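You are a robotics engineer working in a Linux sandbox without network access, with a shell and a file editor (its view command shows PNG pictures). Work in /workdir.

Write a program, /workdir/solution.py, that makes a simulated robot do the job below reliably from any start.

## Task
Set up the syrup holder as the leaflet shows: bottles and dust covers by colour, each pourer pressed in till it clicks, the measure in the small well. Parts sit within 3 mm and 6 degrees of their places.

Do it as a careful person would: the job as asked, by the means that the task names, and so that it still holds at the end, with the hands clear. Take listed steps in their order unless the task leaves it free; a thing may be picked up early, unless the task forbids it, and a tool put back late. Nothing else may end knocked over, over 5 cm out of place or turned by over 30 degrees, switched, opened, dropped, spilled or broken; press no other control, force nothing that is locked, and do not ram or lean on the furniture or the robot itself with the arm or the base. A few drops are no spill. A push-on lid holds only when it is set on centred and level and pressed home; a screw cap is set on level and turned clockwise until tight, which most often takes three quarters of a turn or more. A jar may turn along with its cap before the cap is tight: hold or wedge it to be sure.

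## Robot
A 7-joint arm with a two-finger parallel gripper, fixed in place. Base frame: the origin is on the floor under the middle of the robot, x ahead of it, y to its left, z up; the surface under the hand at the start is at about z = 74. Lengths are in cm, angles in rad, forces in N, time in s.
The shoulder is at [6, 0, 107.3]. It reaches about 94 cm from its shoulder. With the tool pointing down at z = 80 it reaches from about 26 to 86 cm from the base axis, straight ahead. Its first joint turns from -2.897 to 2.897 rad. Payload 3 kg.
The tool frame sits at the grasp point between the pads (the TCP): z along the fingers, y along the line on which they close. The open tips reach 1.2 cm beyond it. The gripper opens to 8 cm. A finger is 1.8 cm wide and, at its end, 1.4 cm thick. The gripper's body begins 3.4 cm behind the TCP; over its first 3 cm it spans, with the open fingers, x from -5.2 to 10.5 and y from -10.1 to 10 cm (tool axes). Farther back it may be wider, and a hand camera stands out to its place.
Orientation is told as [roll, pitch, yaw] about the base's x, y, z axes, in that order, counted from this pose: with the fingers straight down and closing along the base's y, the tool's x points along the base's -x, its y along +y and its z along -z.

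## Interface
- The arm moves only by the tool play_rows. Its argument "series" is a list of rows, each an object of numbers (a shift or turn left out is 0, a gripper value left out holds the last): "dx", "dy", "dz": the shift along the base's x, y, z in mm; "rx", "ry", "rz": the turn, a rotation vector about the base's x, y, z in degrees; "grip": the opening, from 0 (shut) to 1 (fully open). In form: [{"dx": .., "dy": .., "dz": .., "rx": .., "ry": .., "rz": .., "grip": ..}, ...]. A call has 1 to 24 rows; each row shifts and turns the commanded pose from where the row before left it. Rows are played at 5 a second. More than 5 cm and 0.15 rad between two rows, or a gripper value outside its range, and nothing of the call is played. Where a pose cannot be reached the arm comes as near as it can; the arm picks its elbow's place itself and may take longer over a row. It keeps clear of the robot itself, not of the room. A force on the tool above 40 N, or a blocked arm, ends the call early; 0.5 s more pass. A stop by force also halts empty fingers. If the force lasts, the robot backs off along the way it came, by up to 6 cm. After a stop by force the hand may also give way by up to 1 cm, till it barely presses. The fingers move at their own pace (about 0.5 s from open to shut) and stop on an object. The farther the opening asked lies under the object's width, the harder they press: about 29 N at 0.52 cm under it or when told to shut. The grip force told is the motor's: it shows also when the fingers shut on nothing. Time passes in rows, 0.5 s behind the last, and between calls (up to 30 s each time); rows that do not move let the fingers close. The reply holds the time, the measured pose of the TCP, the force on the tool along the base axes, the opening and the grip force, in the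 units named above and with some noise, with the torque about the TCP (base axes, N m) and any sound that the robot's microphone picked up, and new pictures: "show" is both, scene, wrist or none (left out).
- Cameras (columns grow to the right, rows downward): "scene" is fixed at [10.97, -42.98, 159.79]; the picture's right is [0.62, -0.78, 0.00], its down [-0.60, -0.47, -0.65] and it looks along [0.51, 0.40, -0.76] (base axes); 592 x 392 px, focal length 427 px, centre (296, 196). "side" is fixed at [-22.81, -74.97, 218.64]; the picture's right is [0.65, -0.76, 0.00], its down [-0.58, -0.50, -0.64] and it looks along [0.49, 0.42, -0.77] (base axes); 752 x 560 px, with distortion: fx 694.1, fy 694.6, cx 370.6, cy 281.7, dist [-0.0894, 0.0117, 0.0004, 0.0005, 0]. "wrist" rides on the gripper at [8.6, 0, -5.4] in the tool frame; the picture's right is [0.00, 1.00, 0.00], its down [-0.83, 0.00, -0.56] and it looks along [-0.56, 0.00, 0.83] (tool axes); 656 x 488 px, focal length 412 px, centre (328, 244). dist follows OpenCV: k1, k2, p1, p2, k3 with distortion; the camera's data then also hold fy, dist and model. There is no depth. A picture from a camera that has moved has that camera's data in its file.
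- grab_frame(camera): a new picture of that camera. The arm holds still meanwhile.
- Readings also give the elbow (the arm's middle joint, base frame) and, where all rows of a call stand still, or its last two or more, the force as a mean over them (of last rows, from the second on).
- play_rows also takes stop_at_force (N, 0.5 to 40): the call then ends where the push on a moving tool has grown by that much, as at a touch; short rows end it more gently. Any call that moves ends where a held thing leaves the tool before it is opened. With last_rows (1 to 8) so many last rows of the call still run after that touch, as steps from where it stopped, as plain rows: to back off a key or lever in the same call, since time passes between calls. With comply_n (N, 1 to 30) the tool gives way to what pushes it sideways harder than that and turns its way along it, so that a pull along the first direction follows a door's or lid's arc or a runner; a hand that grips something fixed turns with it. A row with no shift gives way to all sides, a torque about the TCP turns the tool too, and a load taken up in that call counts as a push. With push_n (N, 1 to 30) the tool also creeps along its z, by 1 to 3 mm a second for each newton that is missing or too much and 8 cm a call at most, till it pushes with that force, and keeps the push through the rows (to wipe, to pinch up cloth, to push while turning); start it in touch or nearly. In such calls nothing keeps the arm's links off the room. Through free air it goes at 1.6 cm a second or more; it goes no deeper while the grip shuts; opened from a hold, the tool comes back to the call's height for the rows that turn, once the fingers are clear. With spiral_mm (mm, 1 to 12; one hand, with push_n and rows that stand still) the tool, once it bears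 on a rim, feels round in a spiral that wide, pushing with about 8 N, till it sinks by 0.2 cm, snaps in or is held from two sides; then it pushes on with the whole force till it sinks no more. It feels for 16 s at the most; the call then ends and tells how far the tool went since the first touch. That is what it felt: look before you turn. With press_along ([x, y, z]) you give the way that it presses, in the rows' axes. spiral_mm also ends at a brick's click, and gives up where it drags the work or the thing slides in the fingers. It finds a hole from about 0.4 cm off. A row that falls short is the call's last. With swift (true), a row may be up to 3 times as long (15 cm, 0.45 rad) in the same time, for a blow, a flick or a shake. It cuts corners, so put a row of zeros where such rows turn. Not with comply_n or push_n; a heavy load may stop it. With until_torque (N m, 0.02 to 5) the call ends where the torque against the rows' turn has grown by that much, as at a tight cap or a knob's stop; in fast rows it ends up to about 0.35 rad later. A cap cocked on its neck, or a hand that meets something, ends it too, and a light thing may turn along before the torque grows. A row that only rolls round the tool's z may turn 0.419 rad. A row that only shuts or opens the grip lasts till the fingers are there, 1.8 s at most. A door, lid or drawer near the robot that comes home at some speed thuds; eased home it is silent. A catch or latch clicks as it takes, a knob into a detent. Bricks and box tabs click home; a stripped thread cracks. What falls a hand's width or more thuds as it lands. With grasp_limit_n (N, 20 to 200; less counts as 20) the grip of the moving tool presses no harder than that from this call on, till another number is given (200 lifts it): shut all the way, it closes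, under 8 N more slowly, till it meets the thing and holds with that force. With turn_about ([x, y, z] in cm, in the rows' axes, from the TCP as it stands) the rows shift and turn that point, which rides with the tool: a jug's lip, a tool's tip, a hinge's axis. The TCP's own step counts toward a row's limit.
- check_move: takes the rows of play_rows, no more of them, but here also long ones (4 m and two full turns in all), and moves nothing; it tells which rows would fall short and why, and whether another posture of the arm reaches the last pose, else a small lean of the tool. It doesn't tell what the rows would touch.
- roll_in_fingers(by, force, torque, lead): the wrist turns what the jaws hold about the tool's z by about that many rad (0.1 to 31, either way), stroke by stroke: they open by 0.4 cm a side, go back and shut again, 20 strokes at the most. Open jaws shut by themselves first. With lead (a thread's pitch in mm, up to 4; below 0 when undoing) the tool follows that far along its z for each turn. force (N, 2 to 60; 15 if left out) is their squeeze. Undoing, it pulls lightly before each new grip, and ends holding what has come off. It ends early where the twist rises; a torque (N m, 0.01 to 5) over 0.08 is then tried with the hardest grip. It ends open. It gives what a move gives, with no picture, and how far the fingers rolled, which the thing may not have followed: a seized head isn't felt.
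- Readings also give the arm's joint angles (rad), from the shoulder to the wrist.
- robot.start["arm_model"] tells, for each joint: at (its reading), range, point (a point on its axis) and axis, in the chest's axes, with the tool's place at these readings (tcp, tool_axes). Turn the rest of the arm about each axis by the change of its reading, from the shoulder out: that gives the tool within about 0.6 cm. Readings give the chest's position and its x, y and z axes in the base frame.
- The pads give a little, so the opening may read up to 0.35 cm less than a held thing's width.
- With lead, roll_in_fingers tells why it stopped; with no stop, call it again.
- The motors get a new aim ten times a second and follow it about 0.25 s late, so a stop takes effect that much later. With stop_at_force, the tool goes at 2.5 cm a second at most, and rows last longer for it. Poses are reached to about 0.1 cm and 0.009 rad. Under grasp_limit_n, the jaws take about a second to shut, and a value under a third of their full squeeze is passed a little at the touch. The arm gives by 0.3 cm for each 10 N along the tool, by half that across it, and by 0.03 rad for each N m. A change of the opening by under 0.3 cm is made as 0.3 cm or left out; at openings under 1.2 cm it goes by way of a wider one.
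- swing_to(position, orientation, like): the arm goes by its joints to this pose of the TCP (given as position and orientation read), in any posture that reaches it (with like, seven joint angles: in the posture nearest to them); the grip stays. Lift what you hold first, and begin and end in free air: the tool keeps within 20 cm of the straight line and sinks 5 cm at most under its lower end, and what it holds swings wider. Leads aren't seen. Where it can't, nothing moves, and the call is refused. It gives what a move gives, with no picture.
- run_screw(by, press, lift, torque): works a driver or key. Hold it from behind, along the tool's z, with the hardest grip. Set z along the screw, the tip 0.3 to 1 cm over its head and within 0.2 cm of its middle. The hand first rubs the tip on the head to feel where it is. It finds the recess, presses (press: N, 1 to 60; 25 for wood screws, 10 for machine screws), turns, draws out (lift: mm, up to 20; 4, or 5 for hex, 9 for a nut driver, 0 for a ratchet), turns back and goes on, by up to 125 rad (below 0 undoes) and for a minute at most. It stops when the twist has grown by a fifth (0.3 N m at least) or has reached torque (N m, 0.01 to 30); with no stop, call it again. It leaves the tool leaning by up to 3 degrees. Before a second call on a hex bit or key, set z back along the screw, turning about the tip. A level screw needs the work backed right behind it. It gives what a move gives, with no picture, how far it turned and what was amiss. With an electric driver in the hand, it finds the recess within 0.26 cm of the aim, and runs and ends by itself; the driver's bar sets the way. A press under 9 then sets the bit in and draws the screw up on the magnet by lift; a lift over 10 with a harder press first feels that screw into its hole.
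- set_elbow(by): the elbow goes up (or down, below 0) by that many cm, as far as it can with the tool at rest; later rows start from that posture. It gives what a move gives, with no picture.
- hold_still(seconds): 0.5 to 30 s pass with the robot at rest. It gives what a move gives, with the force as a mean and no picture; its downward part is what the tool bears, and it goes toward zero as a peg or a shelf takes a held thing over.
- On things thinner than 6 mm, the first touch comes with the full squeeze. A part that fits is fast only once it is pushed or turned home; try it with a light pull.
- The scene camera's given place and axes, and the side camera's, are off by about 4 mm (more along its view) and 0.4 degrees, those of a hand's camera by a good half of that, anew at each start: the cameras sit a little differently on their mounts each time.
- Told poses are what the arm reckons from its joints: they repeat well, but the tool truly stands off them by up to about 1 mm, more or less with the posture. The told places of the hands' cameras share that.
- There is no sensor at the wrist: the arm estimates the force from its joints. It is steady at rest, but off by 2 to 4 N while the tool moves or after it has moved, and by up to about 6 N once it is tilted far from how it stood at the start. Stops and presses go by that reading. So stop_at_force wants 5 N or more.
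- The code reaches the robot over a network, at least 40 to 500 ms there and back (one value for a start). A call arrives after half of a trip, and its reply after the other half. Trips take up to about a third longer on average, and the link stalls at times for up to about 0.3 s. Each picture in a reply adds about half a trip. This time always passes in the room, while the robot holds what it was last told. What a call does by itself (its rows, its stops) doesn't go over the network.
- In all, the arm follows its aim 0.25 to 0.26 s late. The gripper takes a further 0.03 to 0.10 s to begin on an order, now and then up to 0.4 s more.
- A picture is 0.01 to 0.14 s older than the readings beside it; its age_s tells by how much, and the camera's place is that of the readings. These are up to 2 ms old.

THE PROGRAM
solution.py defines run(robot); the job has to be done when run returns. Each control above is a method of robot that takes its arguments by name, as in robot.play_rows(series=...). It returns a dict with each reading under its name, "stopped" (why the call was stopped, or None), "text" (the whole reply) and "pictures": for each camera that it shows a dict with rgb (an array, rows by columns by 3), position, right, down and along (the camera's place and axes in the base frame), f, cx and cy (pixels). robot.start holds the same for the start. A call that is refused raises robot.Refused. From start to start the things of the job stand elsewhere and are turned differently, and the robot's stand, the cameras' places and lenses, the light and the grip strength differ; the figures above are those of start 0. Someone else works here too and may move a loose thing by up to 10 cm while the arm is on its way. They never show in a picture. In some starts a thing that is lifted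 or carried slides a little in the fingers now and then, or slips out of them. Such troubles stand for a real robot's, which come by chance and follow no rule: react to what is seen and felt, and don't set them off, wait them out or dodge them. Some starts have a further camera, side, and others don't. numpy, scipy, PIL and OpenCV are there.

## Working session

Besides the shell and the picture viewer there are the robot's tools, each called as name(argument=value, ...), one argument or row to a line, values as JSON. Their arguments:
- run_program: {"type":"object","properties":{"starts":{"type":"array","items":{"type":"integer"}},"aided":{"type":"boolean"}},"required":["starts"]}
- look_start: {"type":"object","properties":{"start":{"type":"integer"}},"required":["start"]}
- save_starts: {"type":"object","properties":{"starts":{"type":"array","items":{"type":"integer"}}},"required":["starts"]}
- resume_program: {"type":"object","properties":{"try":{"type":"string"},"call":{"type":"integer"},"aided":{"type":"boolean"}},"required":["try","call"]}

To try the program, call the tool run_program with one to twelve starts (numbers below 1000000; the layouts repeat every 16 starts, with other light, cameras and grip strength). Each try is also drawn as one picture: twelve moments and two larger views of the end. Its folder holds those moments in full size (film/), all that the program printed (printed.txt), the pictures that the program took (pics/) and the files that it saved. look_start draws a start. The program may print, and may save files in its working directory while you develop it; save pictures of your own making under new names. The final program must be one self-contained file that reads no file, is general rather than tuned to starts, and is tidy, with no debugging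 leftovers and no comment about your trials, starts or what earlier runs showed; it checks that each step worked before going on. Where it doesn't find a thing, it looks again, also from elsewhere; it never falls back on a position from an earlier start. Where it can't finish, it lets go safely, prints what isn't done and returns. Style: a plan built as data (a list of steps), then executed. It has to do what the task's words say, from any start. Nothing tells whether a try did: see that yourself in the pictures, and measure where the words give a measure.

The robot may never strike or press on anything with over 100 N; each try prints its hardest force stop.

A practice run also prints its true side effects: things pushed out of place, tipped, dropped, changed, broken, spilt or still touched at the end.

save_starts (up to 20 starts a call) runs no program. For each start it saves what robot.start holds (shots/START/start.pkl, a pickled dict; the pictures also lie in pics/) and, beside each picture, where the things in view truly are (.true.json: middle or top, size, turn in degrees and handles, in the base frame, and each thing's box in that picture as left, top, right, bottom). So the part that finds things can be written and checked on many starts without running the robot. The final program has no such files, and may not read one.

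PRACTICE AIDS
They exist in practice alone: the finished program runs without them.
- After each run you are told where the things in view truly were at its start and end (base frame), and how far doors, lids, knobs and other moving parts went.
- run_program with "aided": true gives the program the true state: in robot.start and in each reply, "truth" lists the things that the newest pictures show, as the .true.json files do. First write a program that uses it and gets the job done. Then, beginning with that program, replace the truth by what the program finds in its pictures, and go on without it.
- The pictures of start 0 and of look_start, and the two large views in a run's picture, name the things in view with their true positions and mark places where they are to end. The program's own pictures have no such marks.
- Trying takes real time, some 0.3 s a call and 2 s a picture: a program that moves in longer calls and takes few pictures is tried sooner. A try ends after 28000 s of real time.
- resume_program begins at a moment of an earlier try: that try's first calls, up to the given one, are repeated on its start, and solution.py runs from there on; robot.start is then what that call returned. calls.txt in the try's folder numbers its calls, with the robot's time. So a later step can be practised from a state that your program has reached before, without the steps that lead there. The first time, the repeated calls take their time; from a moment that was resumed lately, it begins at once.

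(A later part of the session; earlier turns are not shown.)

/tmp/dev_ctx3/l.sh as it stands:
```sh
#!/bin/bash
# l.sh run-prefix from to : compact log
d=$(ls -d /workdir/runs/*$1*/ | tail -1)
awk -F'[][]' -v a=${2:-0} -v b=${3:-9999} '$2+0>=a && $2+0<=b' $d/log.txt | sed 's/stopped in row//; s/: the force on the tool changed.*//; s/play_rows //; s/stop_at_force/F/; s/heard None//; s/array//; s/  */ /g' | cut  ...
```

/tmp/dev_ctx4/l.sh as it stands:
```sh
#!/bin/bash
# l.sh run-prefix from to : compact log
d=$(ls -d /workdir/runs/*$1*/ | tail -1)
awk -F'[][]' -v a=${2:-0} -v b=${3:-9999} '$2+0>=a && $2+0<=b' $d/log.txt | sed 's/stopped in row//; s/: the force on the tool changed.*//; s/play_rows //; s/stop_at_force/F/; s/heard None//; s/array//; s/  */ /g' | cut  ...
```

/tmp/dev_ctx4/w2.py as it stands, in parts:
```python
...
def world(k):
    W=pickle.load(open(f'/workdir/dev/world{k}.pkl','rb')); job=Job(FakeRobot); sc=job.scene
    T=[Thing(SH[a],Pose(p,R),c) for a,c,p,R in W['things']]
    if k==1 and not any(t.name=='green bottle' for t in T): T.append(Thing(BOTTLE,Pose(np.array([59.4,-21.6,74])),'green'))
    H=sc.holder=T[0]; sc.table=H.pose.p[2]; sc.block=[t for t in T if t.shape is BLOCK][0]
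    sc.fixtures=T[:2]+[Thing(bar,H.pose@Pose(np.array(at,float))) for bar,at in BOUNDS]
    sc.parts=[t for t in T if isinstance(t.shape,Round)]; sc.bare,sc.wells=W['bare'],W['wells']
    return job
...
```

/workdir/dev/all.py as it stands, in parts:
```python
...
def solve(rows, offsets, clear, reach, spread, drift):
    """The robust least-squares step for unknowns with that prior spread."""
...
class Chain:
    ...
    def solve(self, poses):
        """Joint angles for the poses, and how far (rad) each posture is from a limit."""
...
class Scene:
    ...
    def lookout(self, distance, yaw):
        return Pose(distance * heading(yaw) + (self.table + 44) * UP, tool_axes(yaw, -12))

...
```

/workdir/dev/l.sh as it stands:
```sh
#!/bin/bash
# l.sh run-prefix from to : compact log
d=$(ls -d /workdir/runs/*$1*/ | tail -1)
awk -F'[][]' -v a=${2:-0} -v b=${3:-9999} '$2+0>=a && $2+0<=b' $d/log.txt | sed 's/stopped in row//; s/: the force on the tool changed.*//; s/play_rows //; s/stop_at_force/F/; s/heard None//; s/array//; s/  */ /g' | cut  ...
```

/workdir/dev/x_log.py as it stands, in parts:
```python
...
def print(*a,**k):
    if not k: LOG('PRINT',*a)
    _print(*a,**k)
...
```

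View /workdir/runs/021_start309/film.png

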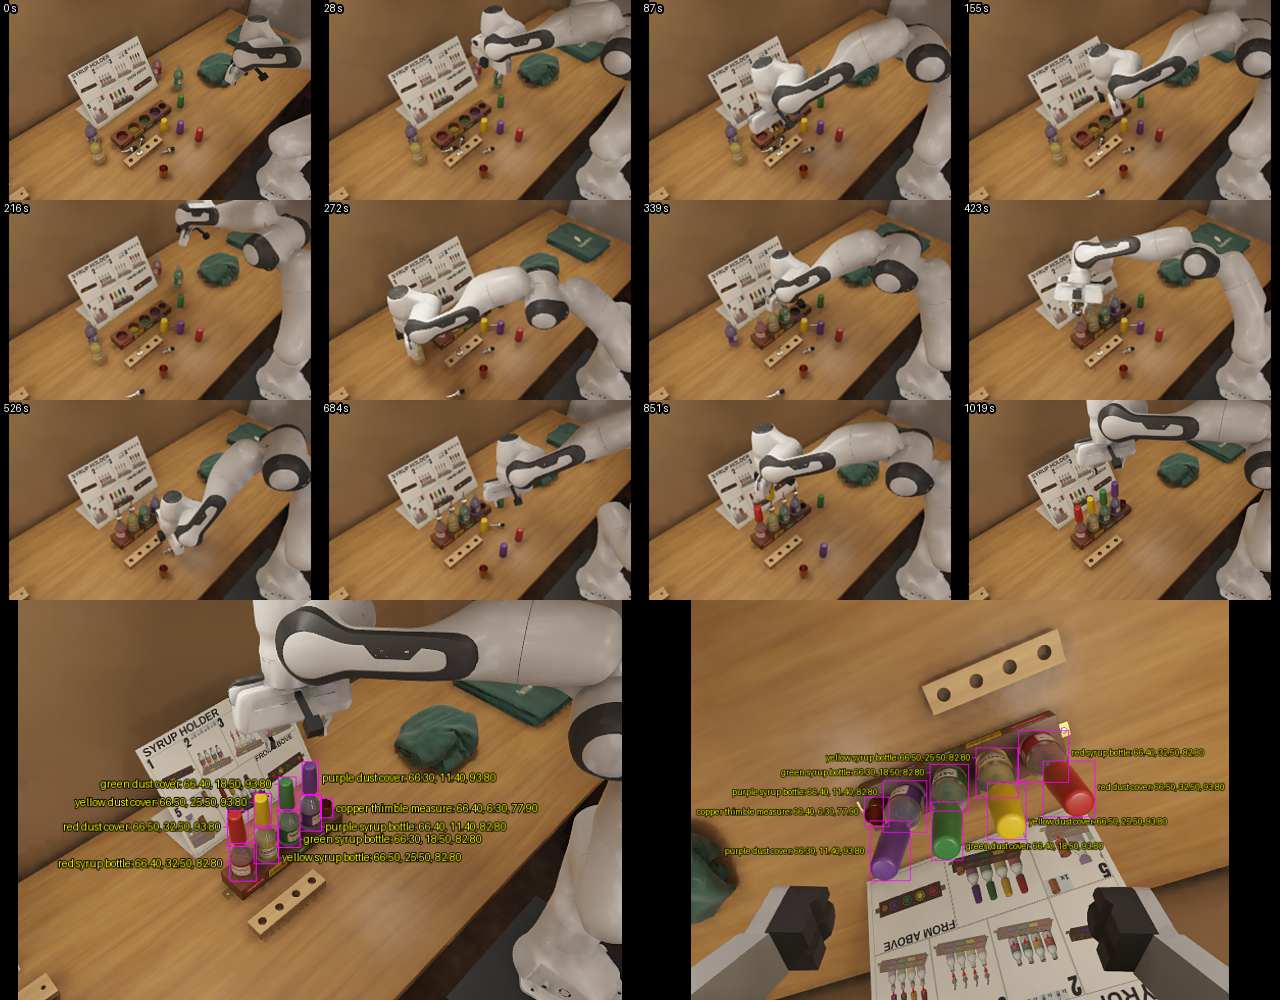

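```bash
cd /workdir/dev; ./l.sh 021_start306 205 262 170; python3 - <<'E'
exec(open('/workdir/dev/w2.py').read().split("def dry")[0])
sc=world(2).scene
for d in (56,62,66,70): print(d,sc.arm.chain.solve([sc.lookout(d,30)]))
E
grep -h -B3 "pressed.* -0.[34][0-9]\]" ../runs/021*/log.txt | cut -c1-200
```

```text
[206] picked pourer [37.41 38.02 75.42] tilt 90.3 m 0.60 err [ 0.03 -0.03 0.1 ] tilt 92 yaw 33.0 w 2.65 q [0.3 0.56 0.41 2.3 0.72 0.48 0.8 ]
[208] held pourer [37.4 37.97 76.98] tilt 91.7 m 0.77 err [ 0.03 -0.06 0.06] tilt 92 yaw 32.0 shift [-0.08 0.01 -0.03] turn 1.3
[211] held pourer [50.19 50.8 92.84] tilt 0.1 m 0.83 err [-0.01 0. 0.04] tilt 0 yaw -83.0 shift [-0.03 -0.01 0.02] turn 0.2
[212] lined up; host shift [ 0.01 -0.01 -0.01] 0.63
[214] ~ {'F': 15} [50.28, 50.26, 91.82] [0.0, 0.8, 3.8] w 2.65 12
[215] ~ {'F': 20} [50.25, 50.27, 91.73] [-3.4, -1.4, 3.2] w 2.65 heard snap 11
[215] pressed True off [-0.04 0.03 0.05]
[215] seated off [-0.04 0.03 0.05] 0.2
[218] look_round [50.18 50.66 91.42] (-45, 45)
[220] swing None [-1.27 0.02 2.06 1.76 -0. 1.6 0.08]
[225] swing None [-1.17 0.01 2. 1.76 0.01 1.59 0.08]
[227] elbow {'by': 2.703399767817814} [-1.89 -0.41 2.65 1.47 0.31 1.46 0.66]
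[228] recheck pourer [50.14 50.69 88.72] tilt 0.0 m 0.69 err [-0.06 -0.01 0.02] tilt 0 yaw -83.0
[228] released True pourer [50.14 50.69 88.72] tilt 0.0 m 0.60 err [-0.06 -0.01 0.02] tilt 0 yaw -83.0 bend -83
[228] == choose pourer in the green bottle | pourer [33.58 31.31 75.44] tilt 89.5 m 0.55 err [-0.04 -0. 0.17] tilt 92 yaw 127.0 merit 1.54 seat (([55. , 45.78, 88.73]), 2
[230] swing None [-1.51 -0.01 2.37 1.75 0.02 1.6 0.07]
[234] swing None [-1.33 -0. 2.19 1.75 0.02 1.6 0.08]
[236] elbow {'by': 2.563142362684829} [-1.85 0.39 2.7 2.62 -0.3 1.04 -0.45]
[237] grip 1 merit 1.58 open 4.76
[240] swing None [-1.56 0. 2.34 1.75 0.01 1.61 0.07]
[245] picked pourer [33.65 31.34 75.39] tilt 90.0 m 0.55 err [-0.02 -0.01 0.09] tilt 92 yaw 127.0 w 2.65 q [-1.32 -0.64 2.48 2.37 -0.34 0.67 -0.71]
[247] held pourer [33.68 31.36 77.11] tilt 90.7 m 0.84 err [ 0.01 -0. 0.17] tilt 92 yaw 151.0 shift [ 0.12 -0.02 -0.11] turn 0.3
[250] held pourer [54.99 45.74 92.77] tilt 0.3 m 0.80 err [ 0.21 -0.15 0.07] tilt 1 yaw -28.0 shift [-0.01 0.05 -0.05] turn 0.4
[251] lined up; host shift [-0.01 -0.01 0. ] 0.58
[253] ~ {'F': 15} [55.2, 45.74, 92.02] [0.9, -0.5, 3.7] w 2.65 13
[254] ~ {'F': 20} [55.22, 45.7, 91.87] [-3.2, -0.2, 2.0] w 2.65 heard snap 11
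[254] pressed True off [ 0.15 -0.04 0.04]
[254] seated off [ 0.15 -0.04 0.04] 0.3
[257] look_round [54.99 45.77 91.43] (-45, 45)
[259] elbow {'by': 7.662741116527684} [-0.87 -0.22 1.43 1.77 0.2 1.62 -0.09]
[260] swing None [ 0.51 -0.02 0.17 1.77 0.02 1.59 0.06]
56 (array([[ 0.58, -0.03,  0.  ,  1.79,  0.01,  1.59,  0.05]]), array([1.25]))
62 (array([[0.57, 0.17, 0.  , 1.54, 0.01, 1.65, 0.05]]), array([1.13]))
66 (array([[0.57, 0.32, 0.  , 1.33, 0.01, 1.71, 0.05]]), array([0.92]))
70 (array([[0.57, 0.5 , 0.  , 1.05, 0.01, 1.8 , 0.04]]), array([0.65]))
[158]   lined up; host shift [0.01 0.01 0.01] 0.7
[160]    ~ play_rows {'stop_at_force': 15} [66.66, -5.09, 91.84] [-1.0, -2.5, 4.2] w 2.66 heard None stopped in row 14: the force on the tool changed
[161]    ~ play_rows {'stop_at_force': 20} [66.63, -5.13, 91.27] [-1.3, -2.3, 1.0] w 2.66 heard snap stopped in row 14: the force on the tool changed
[161]   pressed True off [ 0.07 -0.02 -0.46]
--
[209]   lined up; host shift [ 0.  0. -0.] 0.57
[211]    ~ play_rows {'stop_at_force': 15} [66.45, -11.83, 92.12] [-1.0, -2.5, 3.5] w 2.66 heard None stopped in row 14: the force on the tool changed
[212]    ~ play_rows {'stop_at_force': 20} [66.47, -11.85, 91.69] [-1.1, -2.4, -1.1] w 2.66 heard snap stopped in row 13: the force on the tool changed
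[212]   pressed True off [ 0.05 -0.03 -0.33]
```

```bash
cd /workdir/dev; ls; wc -l p*.py; cat build.sh
```

```text
all.py
base0.py
build.sh
cal.pkl
cal_old.pkl
camutil.py
colstat.py
dl.py
h1.py
h10.py
h2.py
h3.py
h4.py
h5.py
h6.py
h7.py
h8.py
h9.py
l.sh
p.sh
p1_shapes.py
p2_vision.py
p3_arm.py
p4_plan.py
p5_scene.py
p6_hand.py
p7_job.py
r1.py
r10.py
r2.py
r3.py
r4.py
r5.py
r6.py
r7.py
r8.py
r9.py
s1.py
s10.py
s11.py
s12.py
s13.py
s14.py
s15.py
s16.py
s2.py
s3.py
s4.py
s5.py
s6.py
s7.py
s8.py
s9.py
sub.py
t1.py
t10.py
t11.py
t12.py
t12b.py
t13.py
t14.py
t2.py
t3.py
t4.py
t5.py
t6.py
t7.py
t8.py
t9.py
viz.py
w1.py
w2.py
w3.py
w4.py
world0.pkl
world1.pkl
world10.pkl
world11.pkl
world12.pkl
world13.pkl
world14.pkl
world15.pkl
world2.pkl
world3.pkl
world4.pkl
world5.pkl
world6.pkl
world7.pkl
world8.pkl
world9.pkl
worlds.pkl
x_log.py
x_stress.py
x_survey.py
  343 p1_shapes.py
  460 p2_vision.py
  151 p3_arm.py
  277 p4_plan.py
  254 p5_scene.py
  177 p6_hand.py
  217 p7_job.py
 1879 total
#!/bin/bash
cd /workdir/dev
{ cat p1_shapes.py; for f in p2_vision p3_arm p4_plan p5_scene p6_hand p7_job; do echo; echo; cat $f.py; done; } | python3 -c "
import sys,re
s=sys.stdin.read(); s=re.sub(r'\n{4,}','\n\n\n',s); sys.stdout.write(s.rstrip()+'\n')" > all.py
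if [ "$1" = final ]; then cp all.py ../solution.py; elif [ "$1" = stress ]; then cat all.py x_log.py x_stress.py > ../solution.py; else cat all.py x_log.py > ../solution.py; fi
cd ..; python3 -c "import solution" && wc -l solution.py
```

```bash
cd /workdir/dev; cat p1_shapes.py p2_vision.py
```

```text
"""Sets up the syrup holder: bottles, pourers, dust covers and the measure.

Lengths are in cm, forces in N, angles in degrees unless a name says rad.
All that is seen is seen with the hand's camera, by fitting the outlines of
known shapes to the edges in its pictures.
"""
from collections import Counter
from copy import copy
from dataclasses import dataclass, field, replace
from itertools import permutations, product

import cv2
import numpy as np
from scipy.spatial.transform import Rotation

COLOURS = ("red", "yellow", "green", "purple")
X, Y, UP = np.eye(3)
FINGERS_DOWN = np.diag([-1.0, 1.0, -1.0])


# ---------------------------------------------------------------- geometry

def unit(v):
    v = np.asarray(v, float)
    return v / np.maximum(np.linalg.norm(v, axis=-1, keepdims=True), 1e-9)


def turn(axis, degrees):
    return Rotation.from_rotvec(np.radians(degrees) * unit(axis)).as_matrix()


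def rotvec(matrix):
    return Rotation.from_matrix(matrix).as_rotvec()


def heading(degrees):
    a = np.radians(degrees)
    return np.stack([np.cos(a), np.sin(a), np.zeros_like(a)], -1)


def bearing(v):
    return float(np.degrees(np.arctan2(v[1], v[0])))


def angle(a, b):
    return float(np.degrees(np.arccos(np.clip(unit(a) @ unit(b), -1, 1))))


def wrap(degrees):
    return (degrees + 180) % 360 - 180


def gap(a, b):
    """Level distance between two points."""
    return float(np.hypot(*(np.asarray(a)[:2] - np.asarray(b)[:2])))


def align(a, b):
    """The least rotation that takes direction a to direction b."""
    return turn(np.cross(a, b), angle(a, b))


def ramp(x, low, high):
    return np.clip((x - low) / (high - low), 0, 1)


@dataclass(frozen=True, eq=False)
class Pose:
    p: np.ndarray
    R: np.ndarray = field(default_factory=lambda: np.eye(3))

    @property
    def axis(self):
        return self.R[:, 2]

    def at(self, local):
        return np.asarray(local, float) @ self.R.T + self.p

    def local(self, points):
        return (np.asarray(points, float) - self.p) @ self.R

    def inverse(self):
        return Pose(-self.p @ self.R, self.R.T)

    def __matmul__(self, other):
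        return Pose(self.at(other.p), self.R @ other.R)

    def shifted(self, by):
        return Pose(self.p + by, self.R)

    def turned(self, rotation, about):
        return Pose(about + rotation @ (self.p - about), rotation @ self.R)

    def towards(self, other, share):
        spin = Rotation.from_rotvec(share * rotvec(other.R @ self.R.T))
        return Pose(self.p + share * (other.p - self.p), spin.as_matrix() @ self.R)


def tool_axes(yaw, lean=0.0):
    """Fingers down, the camera facing the bearing yaw, the tips leant that way."""
    return turn(UP, yaw) @ turn(Y, -lean) @ FINGERS_DOWN


# ------------------------------------------------------------------ shapes

def ring_points(centre, radius, count):
    spokes = heading(np.arange(count) * 360.0 / count)
    return np.asarray(centre) + radius * spokes, np.cross(UP, spokes)


def line_points(a, b, spacing):
    a, b = np.asarray(a, float), np.asarray(b, float)
    count = max(3, int(np.linalg.norm(b - a) / spacing))
    share = (np.arange(count)[:, None] + 0.5) / count
    return a + share * (b - a), np.tile(unit(b - a), (count, 1))


def cone_sides(eye, a, b, radius_a, radius_b, spacing):
    """The two lines that bound the cone from a to b as seen from the eye."""
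    a, b = np.asarray(a, float), np.asarray(b, float)
    axis = unit(b - a)
    height = (eye - a) @ axis
    out = eye - a - height * axis
    reach = radius_a + (radius_b - radius_a) * height / np.linalg.norm(b - a)
    cos = reach / max(np.linalg.norm(out), 1e-6)
    if abs(cos) > 0.98:
        return []
    across = np.sqrt(1 - cos ** 2) * np.cross(axis, unit(out))
    return [line_points(a + radius_a * e, b + radius_b * e, spacing)
            for e in (cos * unit(out) + across, cos * unit(out) - across)]


@dataclass(frozen=True, eq=False)
class Round:
    """A part that is round about its z axis, with its foot at the origin.

    profile: (height, radius) of the outside, from foot to top.
    sides:   (height, radius, height, radius, tint) of walls whose outline shows.
    rings:   (height, radius, tint) of circles that show.
    marks:   (height, radius, degrees from the side facing the camera, tint,
             weight) of spots that have that tint or, weighing below 0, lack it.
    rests:   (height of the foot, slope of the axis) as it lies on its side.
    waist:   the height about which it looks most alike end for end.
    A tint names a colour map of a View; "own" stands for the part's colour.
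    """
    name: str
    profile: tuple
    sides: tuple
    rings: tuple
    marks: tuple
    rests: tuple
    waist: float
    spacing: float
    bend: tuple = ()

    @property
    def height(self):
        return self.profile[-1][0]

    def radius(self, height):
        return np.interp(height, *zip(*self.profile), left=0, right=0)

    @property
    def span(self):
        return max(self.height, 2 * self.bend[1][2] - self.height) if self.bend else self.height + 2

    def skin(self):
        """Points all over the outside."""
        heights = np.union1d([h for h, _ in self.profile], np.arange(0, self.height, 2.0))
        return np.vstack([ring_points(h * UP, self.radius(h), 10)[0] for h in heights] + list(self.bend[:2]))

    def lying(self, pose, spot):
        """The pose nearest to this one in which the part lies at rest, with its middle over the spot."""
        foot, slope = min(self.rests, key=lambda rest: abs(90 - rest[1] - angle(pose.axis, UP)))
        axis = turn(UP, bearing(pose.axis)) @ turn(Y, -slope) @ X
        return Pose(spot + foot * UP - self.height / 2 * axis * (1, 1, 0), align(pose.axis, axis) @ pose.R)

    def hides(self, points, eye):
        """Which of the points (in the part's axes) lie behind the part."""
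        steps = 0.12 * 1.16 ** np.arange(36)
        along = points[:, None] + steps[:, None] * unit(eye - points)[:, None]
        inside = np.hypot(along[..., 0], along[..., 1]) < self.radius(along[..., 2]) - 0.04
        return inside.any(1)

    def outline(self, eye):
        pieces = []
        for h0, r0, h1, r1, tint in self.sides:
            lines = cone_sides(eye, h0 * UP, h1 * UP, r0, r1, self.spacing)
            pieces += [(*line, tint) for line in lines]
        for h, r, tint in self.rings:
            pieces.append((*ring_points(h * UP, r, int(6.3 * r / self.spacing)), tint))
        if self.bend:
            pieces += [(*line, "any") for line in cone_sides(eye, *self.bend, self.spacing)]
        return pieces

    def distance(self, points):
        """Distance of the points (in the part's axes) from the part."""
        spot = np.stack([points[..., 2], np.hypot(points[..., 0], points[..., 1])], -1)
        corners = np.array([(0, 0), *self.profile, (self.height, 0)], float)
        start, run = corners[:-1], np.diff(corners, axis=0)
        offset = spot[..., None, :] - start
        share = np.clip((offset * run).sum(-1) / (run * run).sum(-1), 0, 1)
        away = np.linalg.norm(offset - share[..., None] * run, axis=-1).min(-1)
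        away = np.where(spot[..., 1] < self.radius(spot[..., 0]), -away, away)
        if self.bend:
            knee, tip, radius, _ = (np.array(v) for v in self.bend)
            share = np.clip((points - knee) @ (tip - knee) / np.sum((tip - knee) ** 2), 0, 0.92)
            nearest = knee + share[..., None] * (tip - knee)
            away = np.minimum(away, np.linalg.norm(points - nearest, axis=-1) - 0.8 * radius)
        return away


@dataclass(frozen=True, eq=False)
class Bar:
    """A bar along x with round holes (x, radius); the origin is under its middle."""
    name: str
    size: tuple
    holes: tuple = ()

    @property
    def height(self):
        return self.size[2]

    @property
    def span(self):
        return float(np.linalg.norm(self.size))

    def skin(self):
        """Points all over the top."""
        return np.array(list(product(np.linspace(-0.5, 0.5, 9), (-0.5, 0.5), (1,)))) * self.size

    def hides(self, points, eye):
        steps = 0.15 * 1.2 ** np.arange(24)
        along = points[:, None] + steps[:, None] * unit(eye - points)[:, None]
        inside = self.distance(along) < -0.05
        for x, radius in self.holes:
            inside &= np.hypot(along[..., 0] - x, along[..., 1]) > radius
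        return inside.any(1)

    def outline(self, eye):
        x, y, z = self.size[0] / 2, self.size[1] / 2, self.size[2]
        corners = [(x, y, z), (-x, y, z), (-x, -y, z), (x, -y, z)]
        pieces = [(*line_points(a, b, 1.0), "any")
                  for a, b in zip(corners, corners[1:] + corners[:1])]
        return pieces + [(*ring_points((at, 0, z), r, int(14 * r)), "any") for at, r in self.holes]

    def distance(self, points):
        half = np.array(self.size) / 2
        beyond = np.abs(points - half[2] * UP) - half
        return np.linalg.norm(np.maximum(beyond, 0), axis=-1) + np.minimum(beyond.max(-1), 0)


@dataclass(frozen=True)
class Fingertips:
    """The crisp edges of the fingertips, in the tool's axes."""
    opening: float

    def hides(self, points, eye):
        return np.zeros(len(points), bool)

    def outline(self, eye):
        lines = np.array([((0.88, 0.955, -0.6), (0.88, 0.955, 0.6)), ((0.88, 1.46, -0.6), (0.88, 1.46, 0.6)),
                          ((0.88, 0.2, 0.92), (0.88, 0.8, 0.92))]) + self.opening / 2 * Y
        return [(*line_points(*line * (1, side, 1), 0.1), "any") for line in lines for side in (1, -1)]


def both(height, radius, degrees, tint, weight):
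    return (height, radius, degrees, tint, weight), (height, radius, -degrees, tint, weight)


BOTTLE = Round(
    "bottle", ((0, 2.6), (10.4, 2.6), (13.2, 1.27), (16, 1.27)),
    sides=((0.5, 2.6, 4.4, 2.6, "any"), (4.5, 2.62, 9.0, 2.62, "any"), (9.1, 2.6, 10.3, 2.6, "any"),
           (10.8, 2.42, 13.0, 1.37, "any"), (13.4, 1.27, 16, 1.27, "any")),
    rings=((4.5, 2.62, "any"), (5.0, 2.62, "any"), (8.5, 2.62, "any"), (9.0, 2.62, "any"), (16, 1.27, "any")),
    marks=((11.3, 0, 0, "own", 3), (4.75, 2.6, 0, "own", 1), (8.75, 2.6, 0, "own", 1),
           *both(4.75, 2.6, 45, "own", 0.5), *both(8.75, 2.6, 45, "own", 0.5),
           *both(6.7, 3.6, 90, "own", -1), *both(11.3, 3.4, 90, "own", -1), (1.5, 2.6, 0, "own", -1)),
    rests=((2.6, 0),), waist=6.75, spacing=0.45)
COVER = Round(
    "dust cover", ((0, 1.8), (1.9, 1.79), (7.4, 1.53), (7.9, 1.1)),
    sides=((0.2, 1.79, 1.9, 1.79, "any"), (1.9, 1.79, 7.3, 1.53, "any")),
    rings=((0, 1.79, "any"), (7.6, 1.45, "any")),
    marks=((4, 0, 0, "own", 1), (1, 0, 0, "own", 1), (7, 0, 0, "own", 1),
           *both(2, 1.1, 90, "own", 1), *both(6.5, 0.9, 90, "own", 1),
           *both(2, 2.5, 90, "own", -1), *both(6.5, 2.2, 90, "own", -1)),
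    rests=((1.8, -2.3),), waist=3.9, spacing=0.35)
MEASURE = Round(
    "measure", ((0, 1.8), (6.2, 1.8)),
    sides=((0.2, 1.8, 6.0, 1.8, "any"),),
    rings=((0, 1.8, "any"), (6.2, 1.66, "any")),
    marks=((3.1, 0, 0, "own", 1), (1, 0, 0, "own", 1), (6.2, 0, 0, "hollow", 2),
           *both(2, 1.1, 90, "own", 1), *both(5.5, 1.0, 90, "own", 1),
           *both(2, 2.5, 90, "own", -1), *both(5.5, 2.5, 90, "own", -1)),
    rests=((1.8, 0),), waist=3.1, spacing=0.35)
POURER = Round(
    "pourer", ((0, 0.67), (0.3, 0.82), (2.09, 0.82), (2.1, 1.4), (3.1, 1.39), (3.11, 0.46), (5.4, 0.36)),
    sides=((0.3, 0.84, 2.0, 0.84, "black"), (2.15, 1.39, 3.05, 1.39, "any"), (3.4, 0.45, 5.3, 0.37, "any")),
    rings=((0, 0.67, "black"), (2.1, 1.4, "any"), (3.1, 1.365, "any")),
    marks=((0.9, 0, 0, "black", 2), *both(0.9, 0.45, 90, "black", 1), *both(0.9, 1.6, 90, "black", -1),
           (2.6, 1.4, 0, "steel", 1), (4.2, 0, 0, "steel", 1), (5.4, 0, 0, "steel", 1),
           (-1.2, 0, 0, "black", -1), (4.2, 0, 0, "black", -1)),
    rests=((1.45, -1), (0.7, 18.4)), waist=2.6, spacing=0.18,
    bend=((0, 0, 5.4), (0.73, 0, 7.55), 0.35, 0.21))
STRAIGHT_PART = replace(POURER, bend=())
RIBS = [(0, 0.67), *((0.3 + 0.2015 * k, (0.875, 0.785)[k % 2]) for k in range(9)), (2.1, 0.875)]
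POURER_CLOSE_UP = replace(STRAIGHT_PART, spacing=0.14,
                          sides=(*((*a, *b, "any") for a, b in zip(RIBS, RIBS[1:])), *POURER.sides[1:]),
                          rings=tuple((h, r, "any") for h, r, _ in POURER.rings))
HOLDER = Bar("holder", (33, 7.6, 4.0), ((-12.5, 2.67), (-5.5, 2.67), (1.5, 2.67), (8.5, 2.67), (13.7, 1.87)))
LEAFLET = Bar("leaflet", (42, 29.7, 0.4))
BLOCK = Bar("pourer block", (20, 4.4, 2.6), tuple((x, 0.97) for x in (-7.5, -2.5, 2.5, 7.5)))
WELL_FLOOR = 0.8
COLLAR = 2.6
POURER_SEAT, COVER_SEAT = 13.9, 15.0  # of their feet, over the bottle's


@dataclass(eq=False)
class Thing:
    shape: object
    pose: Pose
    colour: str = ""
    match: float = 0.0

    @property
    def name(self):
        return f"{self.colour} {self.shape.name}".strip()

    @property
    def middle(self):
        return self.pose.at(self.shape.height / 2 * UP)

    @property
    def tilt(self):
        return angle(self.pose.axis, UP)

    def placed(self, pose):
        return replace(self, pose=pose)

    def distance(self, points):
        return self.shape.distance(self.pose.local(points))


# ---------------------------------------------------------------- pictures

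TABLE_RGB = np.array([175, 125, 72]) / 255
FINGER_HULL = np.array([(x, y, z) for x in (-1.05, 1.05) for y, z in (
    (-0.05, 1.25), (1.5, 1.25), (-0.05, -0.8), (2.7, -2.6), (0.3, -3.4), (2.7, -3.4))])


def table_colour(pictures):
    """The colour of the table top, which fills most of these pictures."""
    rgb = np.concatenate([p["rgb"][:350:4, ::4].reshape(-1, 3) for p in pictures]) / 255
    wood = (rgb[:, 0] > 1.12 * rgb[:, 1]) & (rgb[:, 1] > 1.15 * rgb[:, 2]) & (rgb[:, 0] > 0.3)
    return np.median(rgb[wood] if wood.any() else rgb, 0)


def sample(image, pixels):
    """The image's values at these pixel places, interpolated."""
    flat = pixels.reshape(-1, 2).astype(np.float32) - 0.5
    count = len(flat)
    flat = np.pad(flat, ((0, 1024 - count % 1024), (0, 0))).reshape(-1, 1024, 2)
    values = cv2.remap(image, flat, None, cv2.INTER_LINEAR, borderMode=cv2.BORDER_REPLICATE)
    return values.reshape(-1, *image.shape[2:])[:count].reshape(pixels.shape[:-1] + image.shape[2:])


class View:
    """A picture of the hand's camera; mount corrects the camera's told pose."""

    def __init__(self, picture, tool, opening, mount, wood):
        axes = np.array([picture[k] for k in ("right", "down", "along")], float).T
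        self.told = Pose(np.array(picture["position"], float), Rotation.from_matrix(axes).as_matrix())
        self.camera = self.told @ mount
        self.tool, self.opening = tool, opening
        self.focal = float(picture["f"])
        self.centre = np.array([picture["cx"], picture["cy"]], float)
        self.rgb = (picture["rgb"] / 255 * TABLE_RGB / wood).astype(np.float32)
        logs = np.log(cv2.GaussianBlur(self.rgb, (0, 0), 0.8) + 0.08)
< truncated lines 379-519 >
... (rows, offsets, clear, reaches)), spread, drift)
        drift += step
        spin = Rotation.from_rotvec(axes @ step[3:]).as_matrix()
        thing = thing.placed(thing.pose.turned(spin, centre).shifted(axes @ step[:3]))
    return replace(thing, match=match(thing, views, others))


def calibrate(holder, views):
    """The camera's true pose in its told one, and the holder, from views all round it and of the fingertips."""
    mount, drift = Pose(np.zeros(3)), np.zeros(12)
    spread = np.array([3, 3, 0.4, 1e-5, 1e-5, 0.2] + [0.3] * 3 + [0.006] * 3)
    for turn_number, reach in enumerate((10, 8, 6, 4, 3, 2, 6, 4, 3, 2, 2)):
        rows, offsets, clear = [], [], []
        for view in views:
            eye, unmasked = view.camera, copy(view)
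            unmasked.clear = np.ones_like(view.clear)
            tips = Thing(Fingertips(view.opening), view.tool)
            for seen_in, thing, loose in ((view, holder, 1), (unmasked, tips, 0))[:1 + (turn_number > 5)]:
                points, moves, offset, weight = edges(seen_in, thing, reach)
                rows.append(np.hstack([loose * moves, loose * np.cross(points - holder.middle, moves),
                                       -moves @ eye.R, -np.cross(points - eye.p, moves) @ eye.R]))
                offsets.append(offset)
                clear.append(weight)
        step = solve(*map(np.concatenate, (rows, offsets, clear)), reach, spread, drift)
        drift += step
        spin = Rotation.from_rotvec(step[3:6]).as_matrix()
        holder = holder.placed(holder.pose.turned(spin, holder.middle).shifted(step[:3]))
        mount = mount @ Pose(step[6:9], Rotation.from_rotvec(step[9:]).as_matrix())
        for view in views:
            view.camera = view.told @ mount
    return mount, replace(holder, match=match(holder, views))


# ----------------------------------------------------------------- finding

ON_TABLE = (3, 3, 0, 0, 0, 20)


def level_grid(centre, half, spacing):
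    steps = np.arange(-half, half + 1e-6, spacing)
    x, y = np.meshgrid(steps, steps, indexing="ij")
    return np.stack([x, y, np.zeros_like(x)], -1) + centre


def mean_tint(views, name, points):
    """The mean of a tint at the points, over the views that show them."""
    total, count = np.zeros(points.shape[:-1]), np.zeros(points.shape[:-1])
    for view in views:
        pixels, _ = view.project(points)
        seen = view.shows(pixels)
        total += seen * sample(view.tint(name), pixels)
        count += seen
    return total / np.maximum(count, 1)


def find_holder(views, table):
    """The holder, from the row of round rims that its wells make."""
    best, spacing = None, 0.25
    for view in views:
        sight = view.camera.axis
        grid = level_grid(view.camera.p + sight * (table + HOLDER.height - view.camera.p[2]) / sight[2], 45, spacing)
        pixels, _ = view.project(grid)
        flat = cv2.GaussianBlur(sample(view.shades, pixels), (0, 0), 0.8)
        slopes, seen = np.gradient(flat, axis=(0, 1)), view.shows(pixels)
        rims = np.zeros(seen.shape, np.float32)
        for spoke in heading(np.arange(24) * 15.0):
            slope = np.linalg.norm(spoke[0] * slopes[0] + spoke[1] * slopes[1], axis=-1)
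            cross = np.linalg.norm(spoke[1] * slopes[0] - spoke[0] * slopes[1], axis=-1)
            shift = np.round(-HOLDER.holes[0][1] * spoke[:2] / spacing).astype(int)
            rims += np.roll(seen * ramp(slope - cross, 0.02, 0.12), shift, (0, 1)) / 24
        rims = cv2.dilate(rims, np.ones((3, 3)))
        for yaw in range(0, 180, 2):
            shifts = [np.round(-(x + 2) * heading(yaw)[:2] / spacing).astype(int) for x, _ in HOLDER.holes[:4]]
            row = sum(np.roll(rims, shift, (0, 1)) for shift in shifts)
            if best is None or row.max() > best[0]:
                best = row.max(), grid[np.unravel_index(row.argmax(), row.shape)], yaw, view
    _, middle, yaw, view = best
    guesses = [Pose(middle - HOLDER.height * UP + x * heading(y), turn(UP, y))
               for y in (yaw, yaw + 180) for x in (2, -5, 9)]
    return best_match(fit(Thing(HOLDER, pose), [view], ON_TABLE, slack=0.8) for pose in guesses)


def find_block(views, centre, others=()):
    """The pourer block, from its pale top, within 30 cm of a point on the table."""
    spacing = 0.5
    grid = level_grid(centre + BLOCK.height * UP, 40, spacing)
    pale = mean_tint(views, "pale", grid).astype(np.float32)
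    pale[np.linalg.norm(grid - centre, axis=-1) > 40] = 0
    guesses = []
    for yaw in range(0, 180, 5):
        away = BLOCK.distance(level_grid(UP, 13, spacing) @ turn(UP, yaw))
        top, rim = away <= 0, (away > 0.4) & (away < 2)
        score = cv2.filter2D(pale, -1, np.float32(top / top.sum() - rim / rim.sum()))
        score[np.linalg.norm(grid - centre, axis=-1) > 30] = 0
        spot = grid[np.unravel_index(score.argmax(), score.shape)]
        guesses.append((score.max(), Pose(spot - BLOCK.height * UP, turn(UP, yaw))))
    guesses.sort(key=lambda guess: -guess[0])
    return best_match(fit(Thing(BLOCK, pose), views, ON_TABLE, others, 0.8) for _, pose in guesses[:3])


def find_leaflet(views, holder):
    """The leaflet, from its white face, which leans back behind the holder."""
    def standing(x, y, yaw):
        foot = holder.pose @ Pose(np.array([x, y, 0.0]), turn(UP, yaw) @ turn(X, 63))
        return foot @ Pose(LEAFLET.size[1] / 2 * Y - LEAFLET.height * UP)

    spots = level_grid(LEAFLET.height * UP, 24, 2.0).reshape(-1, 3)
    away = LEAFLET.distance(spots)
    face, rim = spots[away <= 0], spots[(away > 0.5) & (away < 3.5) & (spots[:, 1] > -LEAFLET.size[1] / 2)]
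    poses = [standing(*place) for place in product(range(-21, 22, 3), range(8, 29, 2), range(-20, 21, 10))]
    inside, outside = (mean_tint(views, "paper", np.array([pose.at(part) for pose in poses])).mean(1)
                       for part in (face, rim))
    return fit(Thing(LEAFLET, poses[np.argmax(inside - outside)]), views, ON_TABLE, slack=3)


def well_colours(holder, views):
    """The x of the well for each colour, read off the wells' floors."""
    wells = [x for x, _ in HOLDER.holes[:4]]
    shares = np.zeros((4, 4))
    for (w, x), view in product(enumerate(wells), views):
        floor = ring_points((x, 0, WELL_FLOOR), 1.3, 8)[0]
        pixels, _ = view.project(holder.pose.at(floor))
        seen = view.shows(pixels) & ~HOLDER.hides(floor, holder.pose.local(view.camera.p))
        shares[w] += [(seen * sample(view.tint(colour), pixels)).sum() for colour in COLOURS]
    order = max(permutations(range(4)), key=lambda order: np.sqrt(shares[order, range(4)]).sum())
    return {colour: wells[w] for colour, w in zip(COLOURS, order)}


def bare_spots(ground, views):
    """Those of the points round which the views show the table top."""
    round_about = ground[:, None] + ring_points(np.zeros(3), 7, 12)[0]
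    return ground[mean_tint(views, "wood", round_about).min(1) > 0.3]


def mark_score(shape, colour, feet, axes, views):
    """How well the marks of parts with these feet and axes agree with the views."""
    total, count = np.zeros(len(feet)), np.zeros(len(feet))
    for view in views:
        sight = view.camera.p - feet
        front = unit(sight - (sight * axes).sum(1, keepdims=True) * axes)
        beside = np.cross(axes, front)
        score, seen_weight = np.zeros(len(feet)), np.zeros(len(feet))
        for height, radius, degrees, tint, weight in shape.marks:
            spoke = radius * heading(degrees)
            pixels, _ = view.project(feet + height * axes + spoke[0] * front + spoke[1] * beside)
            seen = view.shows(pixels)
            score += seen * weight * sample(view.tint(colour if tint == "own" else tint), pixels)
            seen_weight += seen * max(weight, 0)
        total += score
        count += seen_weight
    return total / np.maximum(count, sum(max(mark[4], 0) for mark in shape.marks))


def guess_poses(shape, colour, views, ground, lying, limit):
    """The likeliest poses of a part that stands or lies over these points of the table."""
    anchor, _, _, tint, _ = shape.marks[0]
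    stances = [(0.0, UP[None])]
    if lying:
        round_about = heading(np.arange(0, 360, 12.0))
        stances = [(foot, np.cos(np.radians(slope)) * round_about + np.sin(np.radians(slope)) * UP)
                   for foot, slope in shape.rests]
    feet, axes = [], []
    for foot, directions in stances:
        spots = ground + (foot + anchor * directions[0, 2]) * UP
        tinted = mean_tint(views, colour if tint == "own" else tint, spots)
        chosen = np.argsort(-tinted)[:600 if lying else 3000]
        spots = spots[chosen[tinted[chosen] > 0.2]]
        feet.append((spots[:, None] - anchor * directions).reshape(-1, 3))
        axes.append(np.tile(directions, (len(spots), 1)))
    feet, axes = np.concatenate(feet), np.concatenate(axes)
    score = mark_score(shape, colour, feet, axes, views)
    poses = []
    while len(poses) < limit and len(score) and score.max() > 0.2:
        best = score.argmax()
        poses.append(Pose(feet[best], align(UP, axes[best])))
        score[(np.linalg.norm(feet - feet[best], axis=1) < 2) & (axes @ axes[best] > 0.75)] = 0
    return poses


def with_bend(pourer, views, others=()):
    """The pourer, turned about its own axis to where its bent spout is seen."""
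    rolled = [pourer.placed(pourer.pose @ Pose(np.zeros(3), turn(UP, roll))) for roll in range(0, 360, 20)]
    spout = replace(POURER, sides=(), rings=())
    return max(rolled, key=lambda t: match(replace(t, shape=spout), views, others))


def refine(thing, views, others=(), slack=0.6):
    """A thing that rests near where it is thought to be, fitted to the views; one view can't tell its slope."""
    slope = 1 if len(views) > 1 else 0.2
    if thing.tilt < 1:
        spread = (2, 2, 0, 0, 0, 0) if isinstance(thing.shape, Round) else ON_TABLE
        thing = fit(thing, views, spread, others, slack)
    elif thing.shape is POURER:
        collar = thing.pose.at(COLLAR * UP)
        thing = fit(replace(thing, shape=STRAIGHT_PART), views, (2, 2, 0.05, 6 * slope, 6 * slope, 20), others, slack,
                    pivot=collar)
    else:
        thing = fit(thing, views, (2, 2, 0.1, 3 * slope, 3 * slope, 20), others, slack)
    if thing.shape.name == POURER.name:
        thing = replace(thing, shape=POURER)
    if thing.shape is POURER and len(views) > 1:
        thing = with_bend(thing, views, others)
        free = (0.1, 0.1, 0.1, 1.5, 1.5, 15) if thing.tilt >= 1 else (0.1, 0.1, 0, 0, 0, 15)
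        thing = fit(thing, views, free, others, 0.15, thing.pose.R, thing.pose.at(COLLAR * UP))
    return thing


def fit_held(part, view, others):
    """The part as it sits in the fingers; a slide or swivel is believed only if it shows clearly."""
    tool = view.tool
    plain = replace(part, shape=POURER_CLOSE_UP) if part.shape is POURER else part
    lengthwise = abs(part.pose.axis @ tool.axis) > 0.9
    spread = (0.02 if lengthwise else 0.2, 0.04, 0.3, 1, 4 if part.shape in (POURER, BOTTLE) else 0.7, 0.5)
    slides = [-by * part.pose.axis for by in (-0.6, 0.5, 1, 1.5, 2.1)]
    if not lengthwise:
        slides += [0.7 * tool.R @ (np.cos(way), 0, np.sin(way)) for way in np.radians(range(0, 360, 60))]
    poses = [part.pose.shifted(slide) for slide in slides]
    poses += [part.pose.turned(turn(tool.R[:, 1], swivel), tool.p) for swivel in (10, -10, 22, -22, 36, -36)]
    stayed = best_match(fit(plain, [view], spread, others, slack, tool.R, tool.p) for slack in (0.1, 0.4))
    moved = best_match(fit(plain.placed(pose), [view], spread, others, 0.4, tool.R, tool.p) for pose in poses)
    return replace(moved if moved.match > max(stayed.match + 0.08, 0.35) else stayed, shape=part.shape)


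def with_marks(part, views):
    """The part, with a match that is high only if its marks show, too."""
    marks = mark_score(part.shape, part.colour, part.pose.p[None], part.pose.axis[None], views)[0]
    return replace(part, match=part.match * float(ramp(marks, 0.05, 0.4)))


def right_way_round(part, views, others):
    """The lying part or its reverse: the measure's mouth is its dark end, the rest tell by their outlines."""
    reverse = part.placed(part.pose.turned(turn(UP, 180), part.pose.at(part.shape.waist * UP)))
    if part.shape is not MEASURE:
        return best_match([part, refine(reverse, views, others)])
    evidence = 0
    for view, (height, outward) in product(views, ((MEASURE.height, 1), (0, -1))):
        end = part.pose.at(ring_points(height * UP, 1.1, 8)[0])
        facing = outward * part.pose.axis @ unit(view.camera.p - end.mean(0))
        if facing > 0.15 and view.shows(view.project(end)[0]).all():
            evidence += outward * facing * (mean_tint([view], "dark", end).mean() - 0.3)
    return part if evidence >= 0 else reverse


def appraise(guess, views, others, propped=False):
    """A rough guess at a part, fitted and weighed; with propped, it may also lean on something."""
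    if not views:
        return replace(guess, match=0)
    part = best_match(refine(guess, views, others, slack) for slack in (0.6, 1.5))
    if propped and len(views) > 1:
        plain = replace(part, shape=STRAIGHT_PART) if part.shape is POURER else part
        poses = [part.pose.turned(turn(np.cross(part.pose.axis, UP), slope), part.middle) for slope in (0, 20, -20)]
        rough = [fit(plain.placed(pose), views, (2, 2, 2, 15, 15, 15), others, 1.2) for pose in poses]
        leaning = best_match(refine(thing, views, others) for thing in rough)
        part = leaning if leaning.match > part.match + 0.08 else part
    if part.tilt > 45 and part.shape is not POURER:
        part = right_way_round(part, views, others)
    return with_marks(part, views)


def find_parts(shape, colour, views, ground, lying, others=(), limit=4):
    """Parts of one kind over these points of the table, the best matches first."""
    found = []
    for pose in guess_poses(shape, colour, views, ground, lying, limit):
        guess = Thing(shape, pose, colour)
        near = nearest_views(views, guess.middle)
        if near and all(other.distance(guess.middle) > 0.2 for other in others):
            found.append(appraise(guess, near, others))
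    return sorted(found, key=lambda t: -t.match)


def nearest_views(views, point, count=4):
    showing = [view for view in views if view.shows(view.project(point)[0])]
    return sorted(showing, key=lambda view: np.linalg.norm(view.camera.p - point))[:count]




def in_sight(thing, view, others):
    """Whether the view would show most of the thing, near enough to tell."""
    points, eye = thing.pose.at(thing.shape.skin()), view.camera.p
    seen = view.shows(view.project(points)[0])
    for other in others:
        if other is not thing and seen.any() and is_between(other, eye, thing):
            seen &= ~other.shape.hides(other.pose.local(points), other.pose.local(eye))
    return seen.mean() > 0.55 and np.linalg.norm(thing.middle - eye) < 62
```

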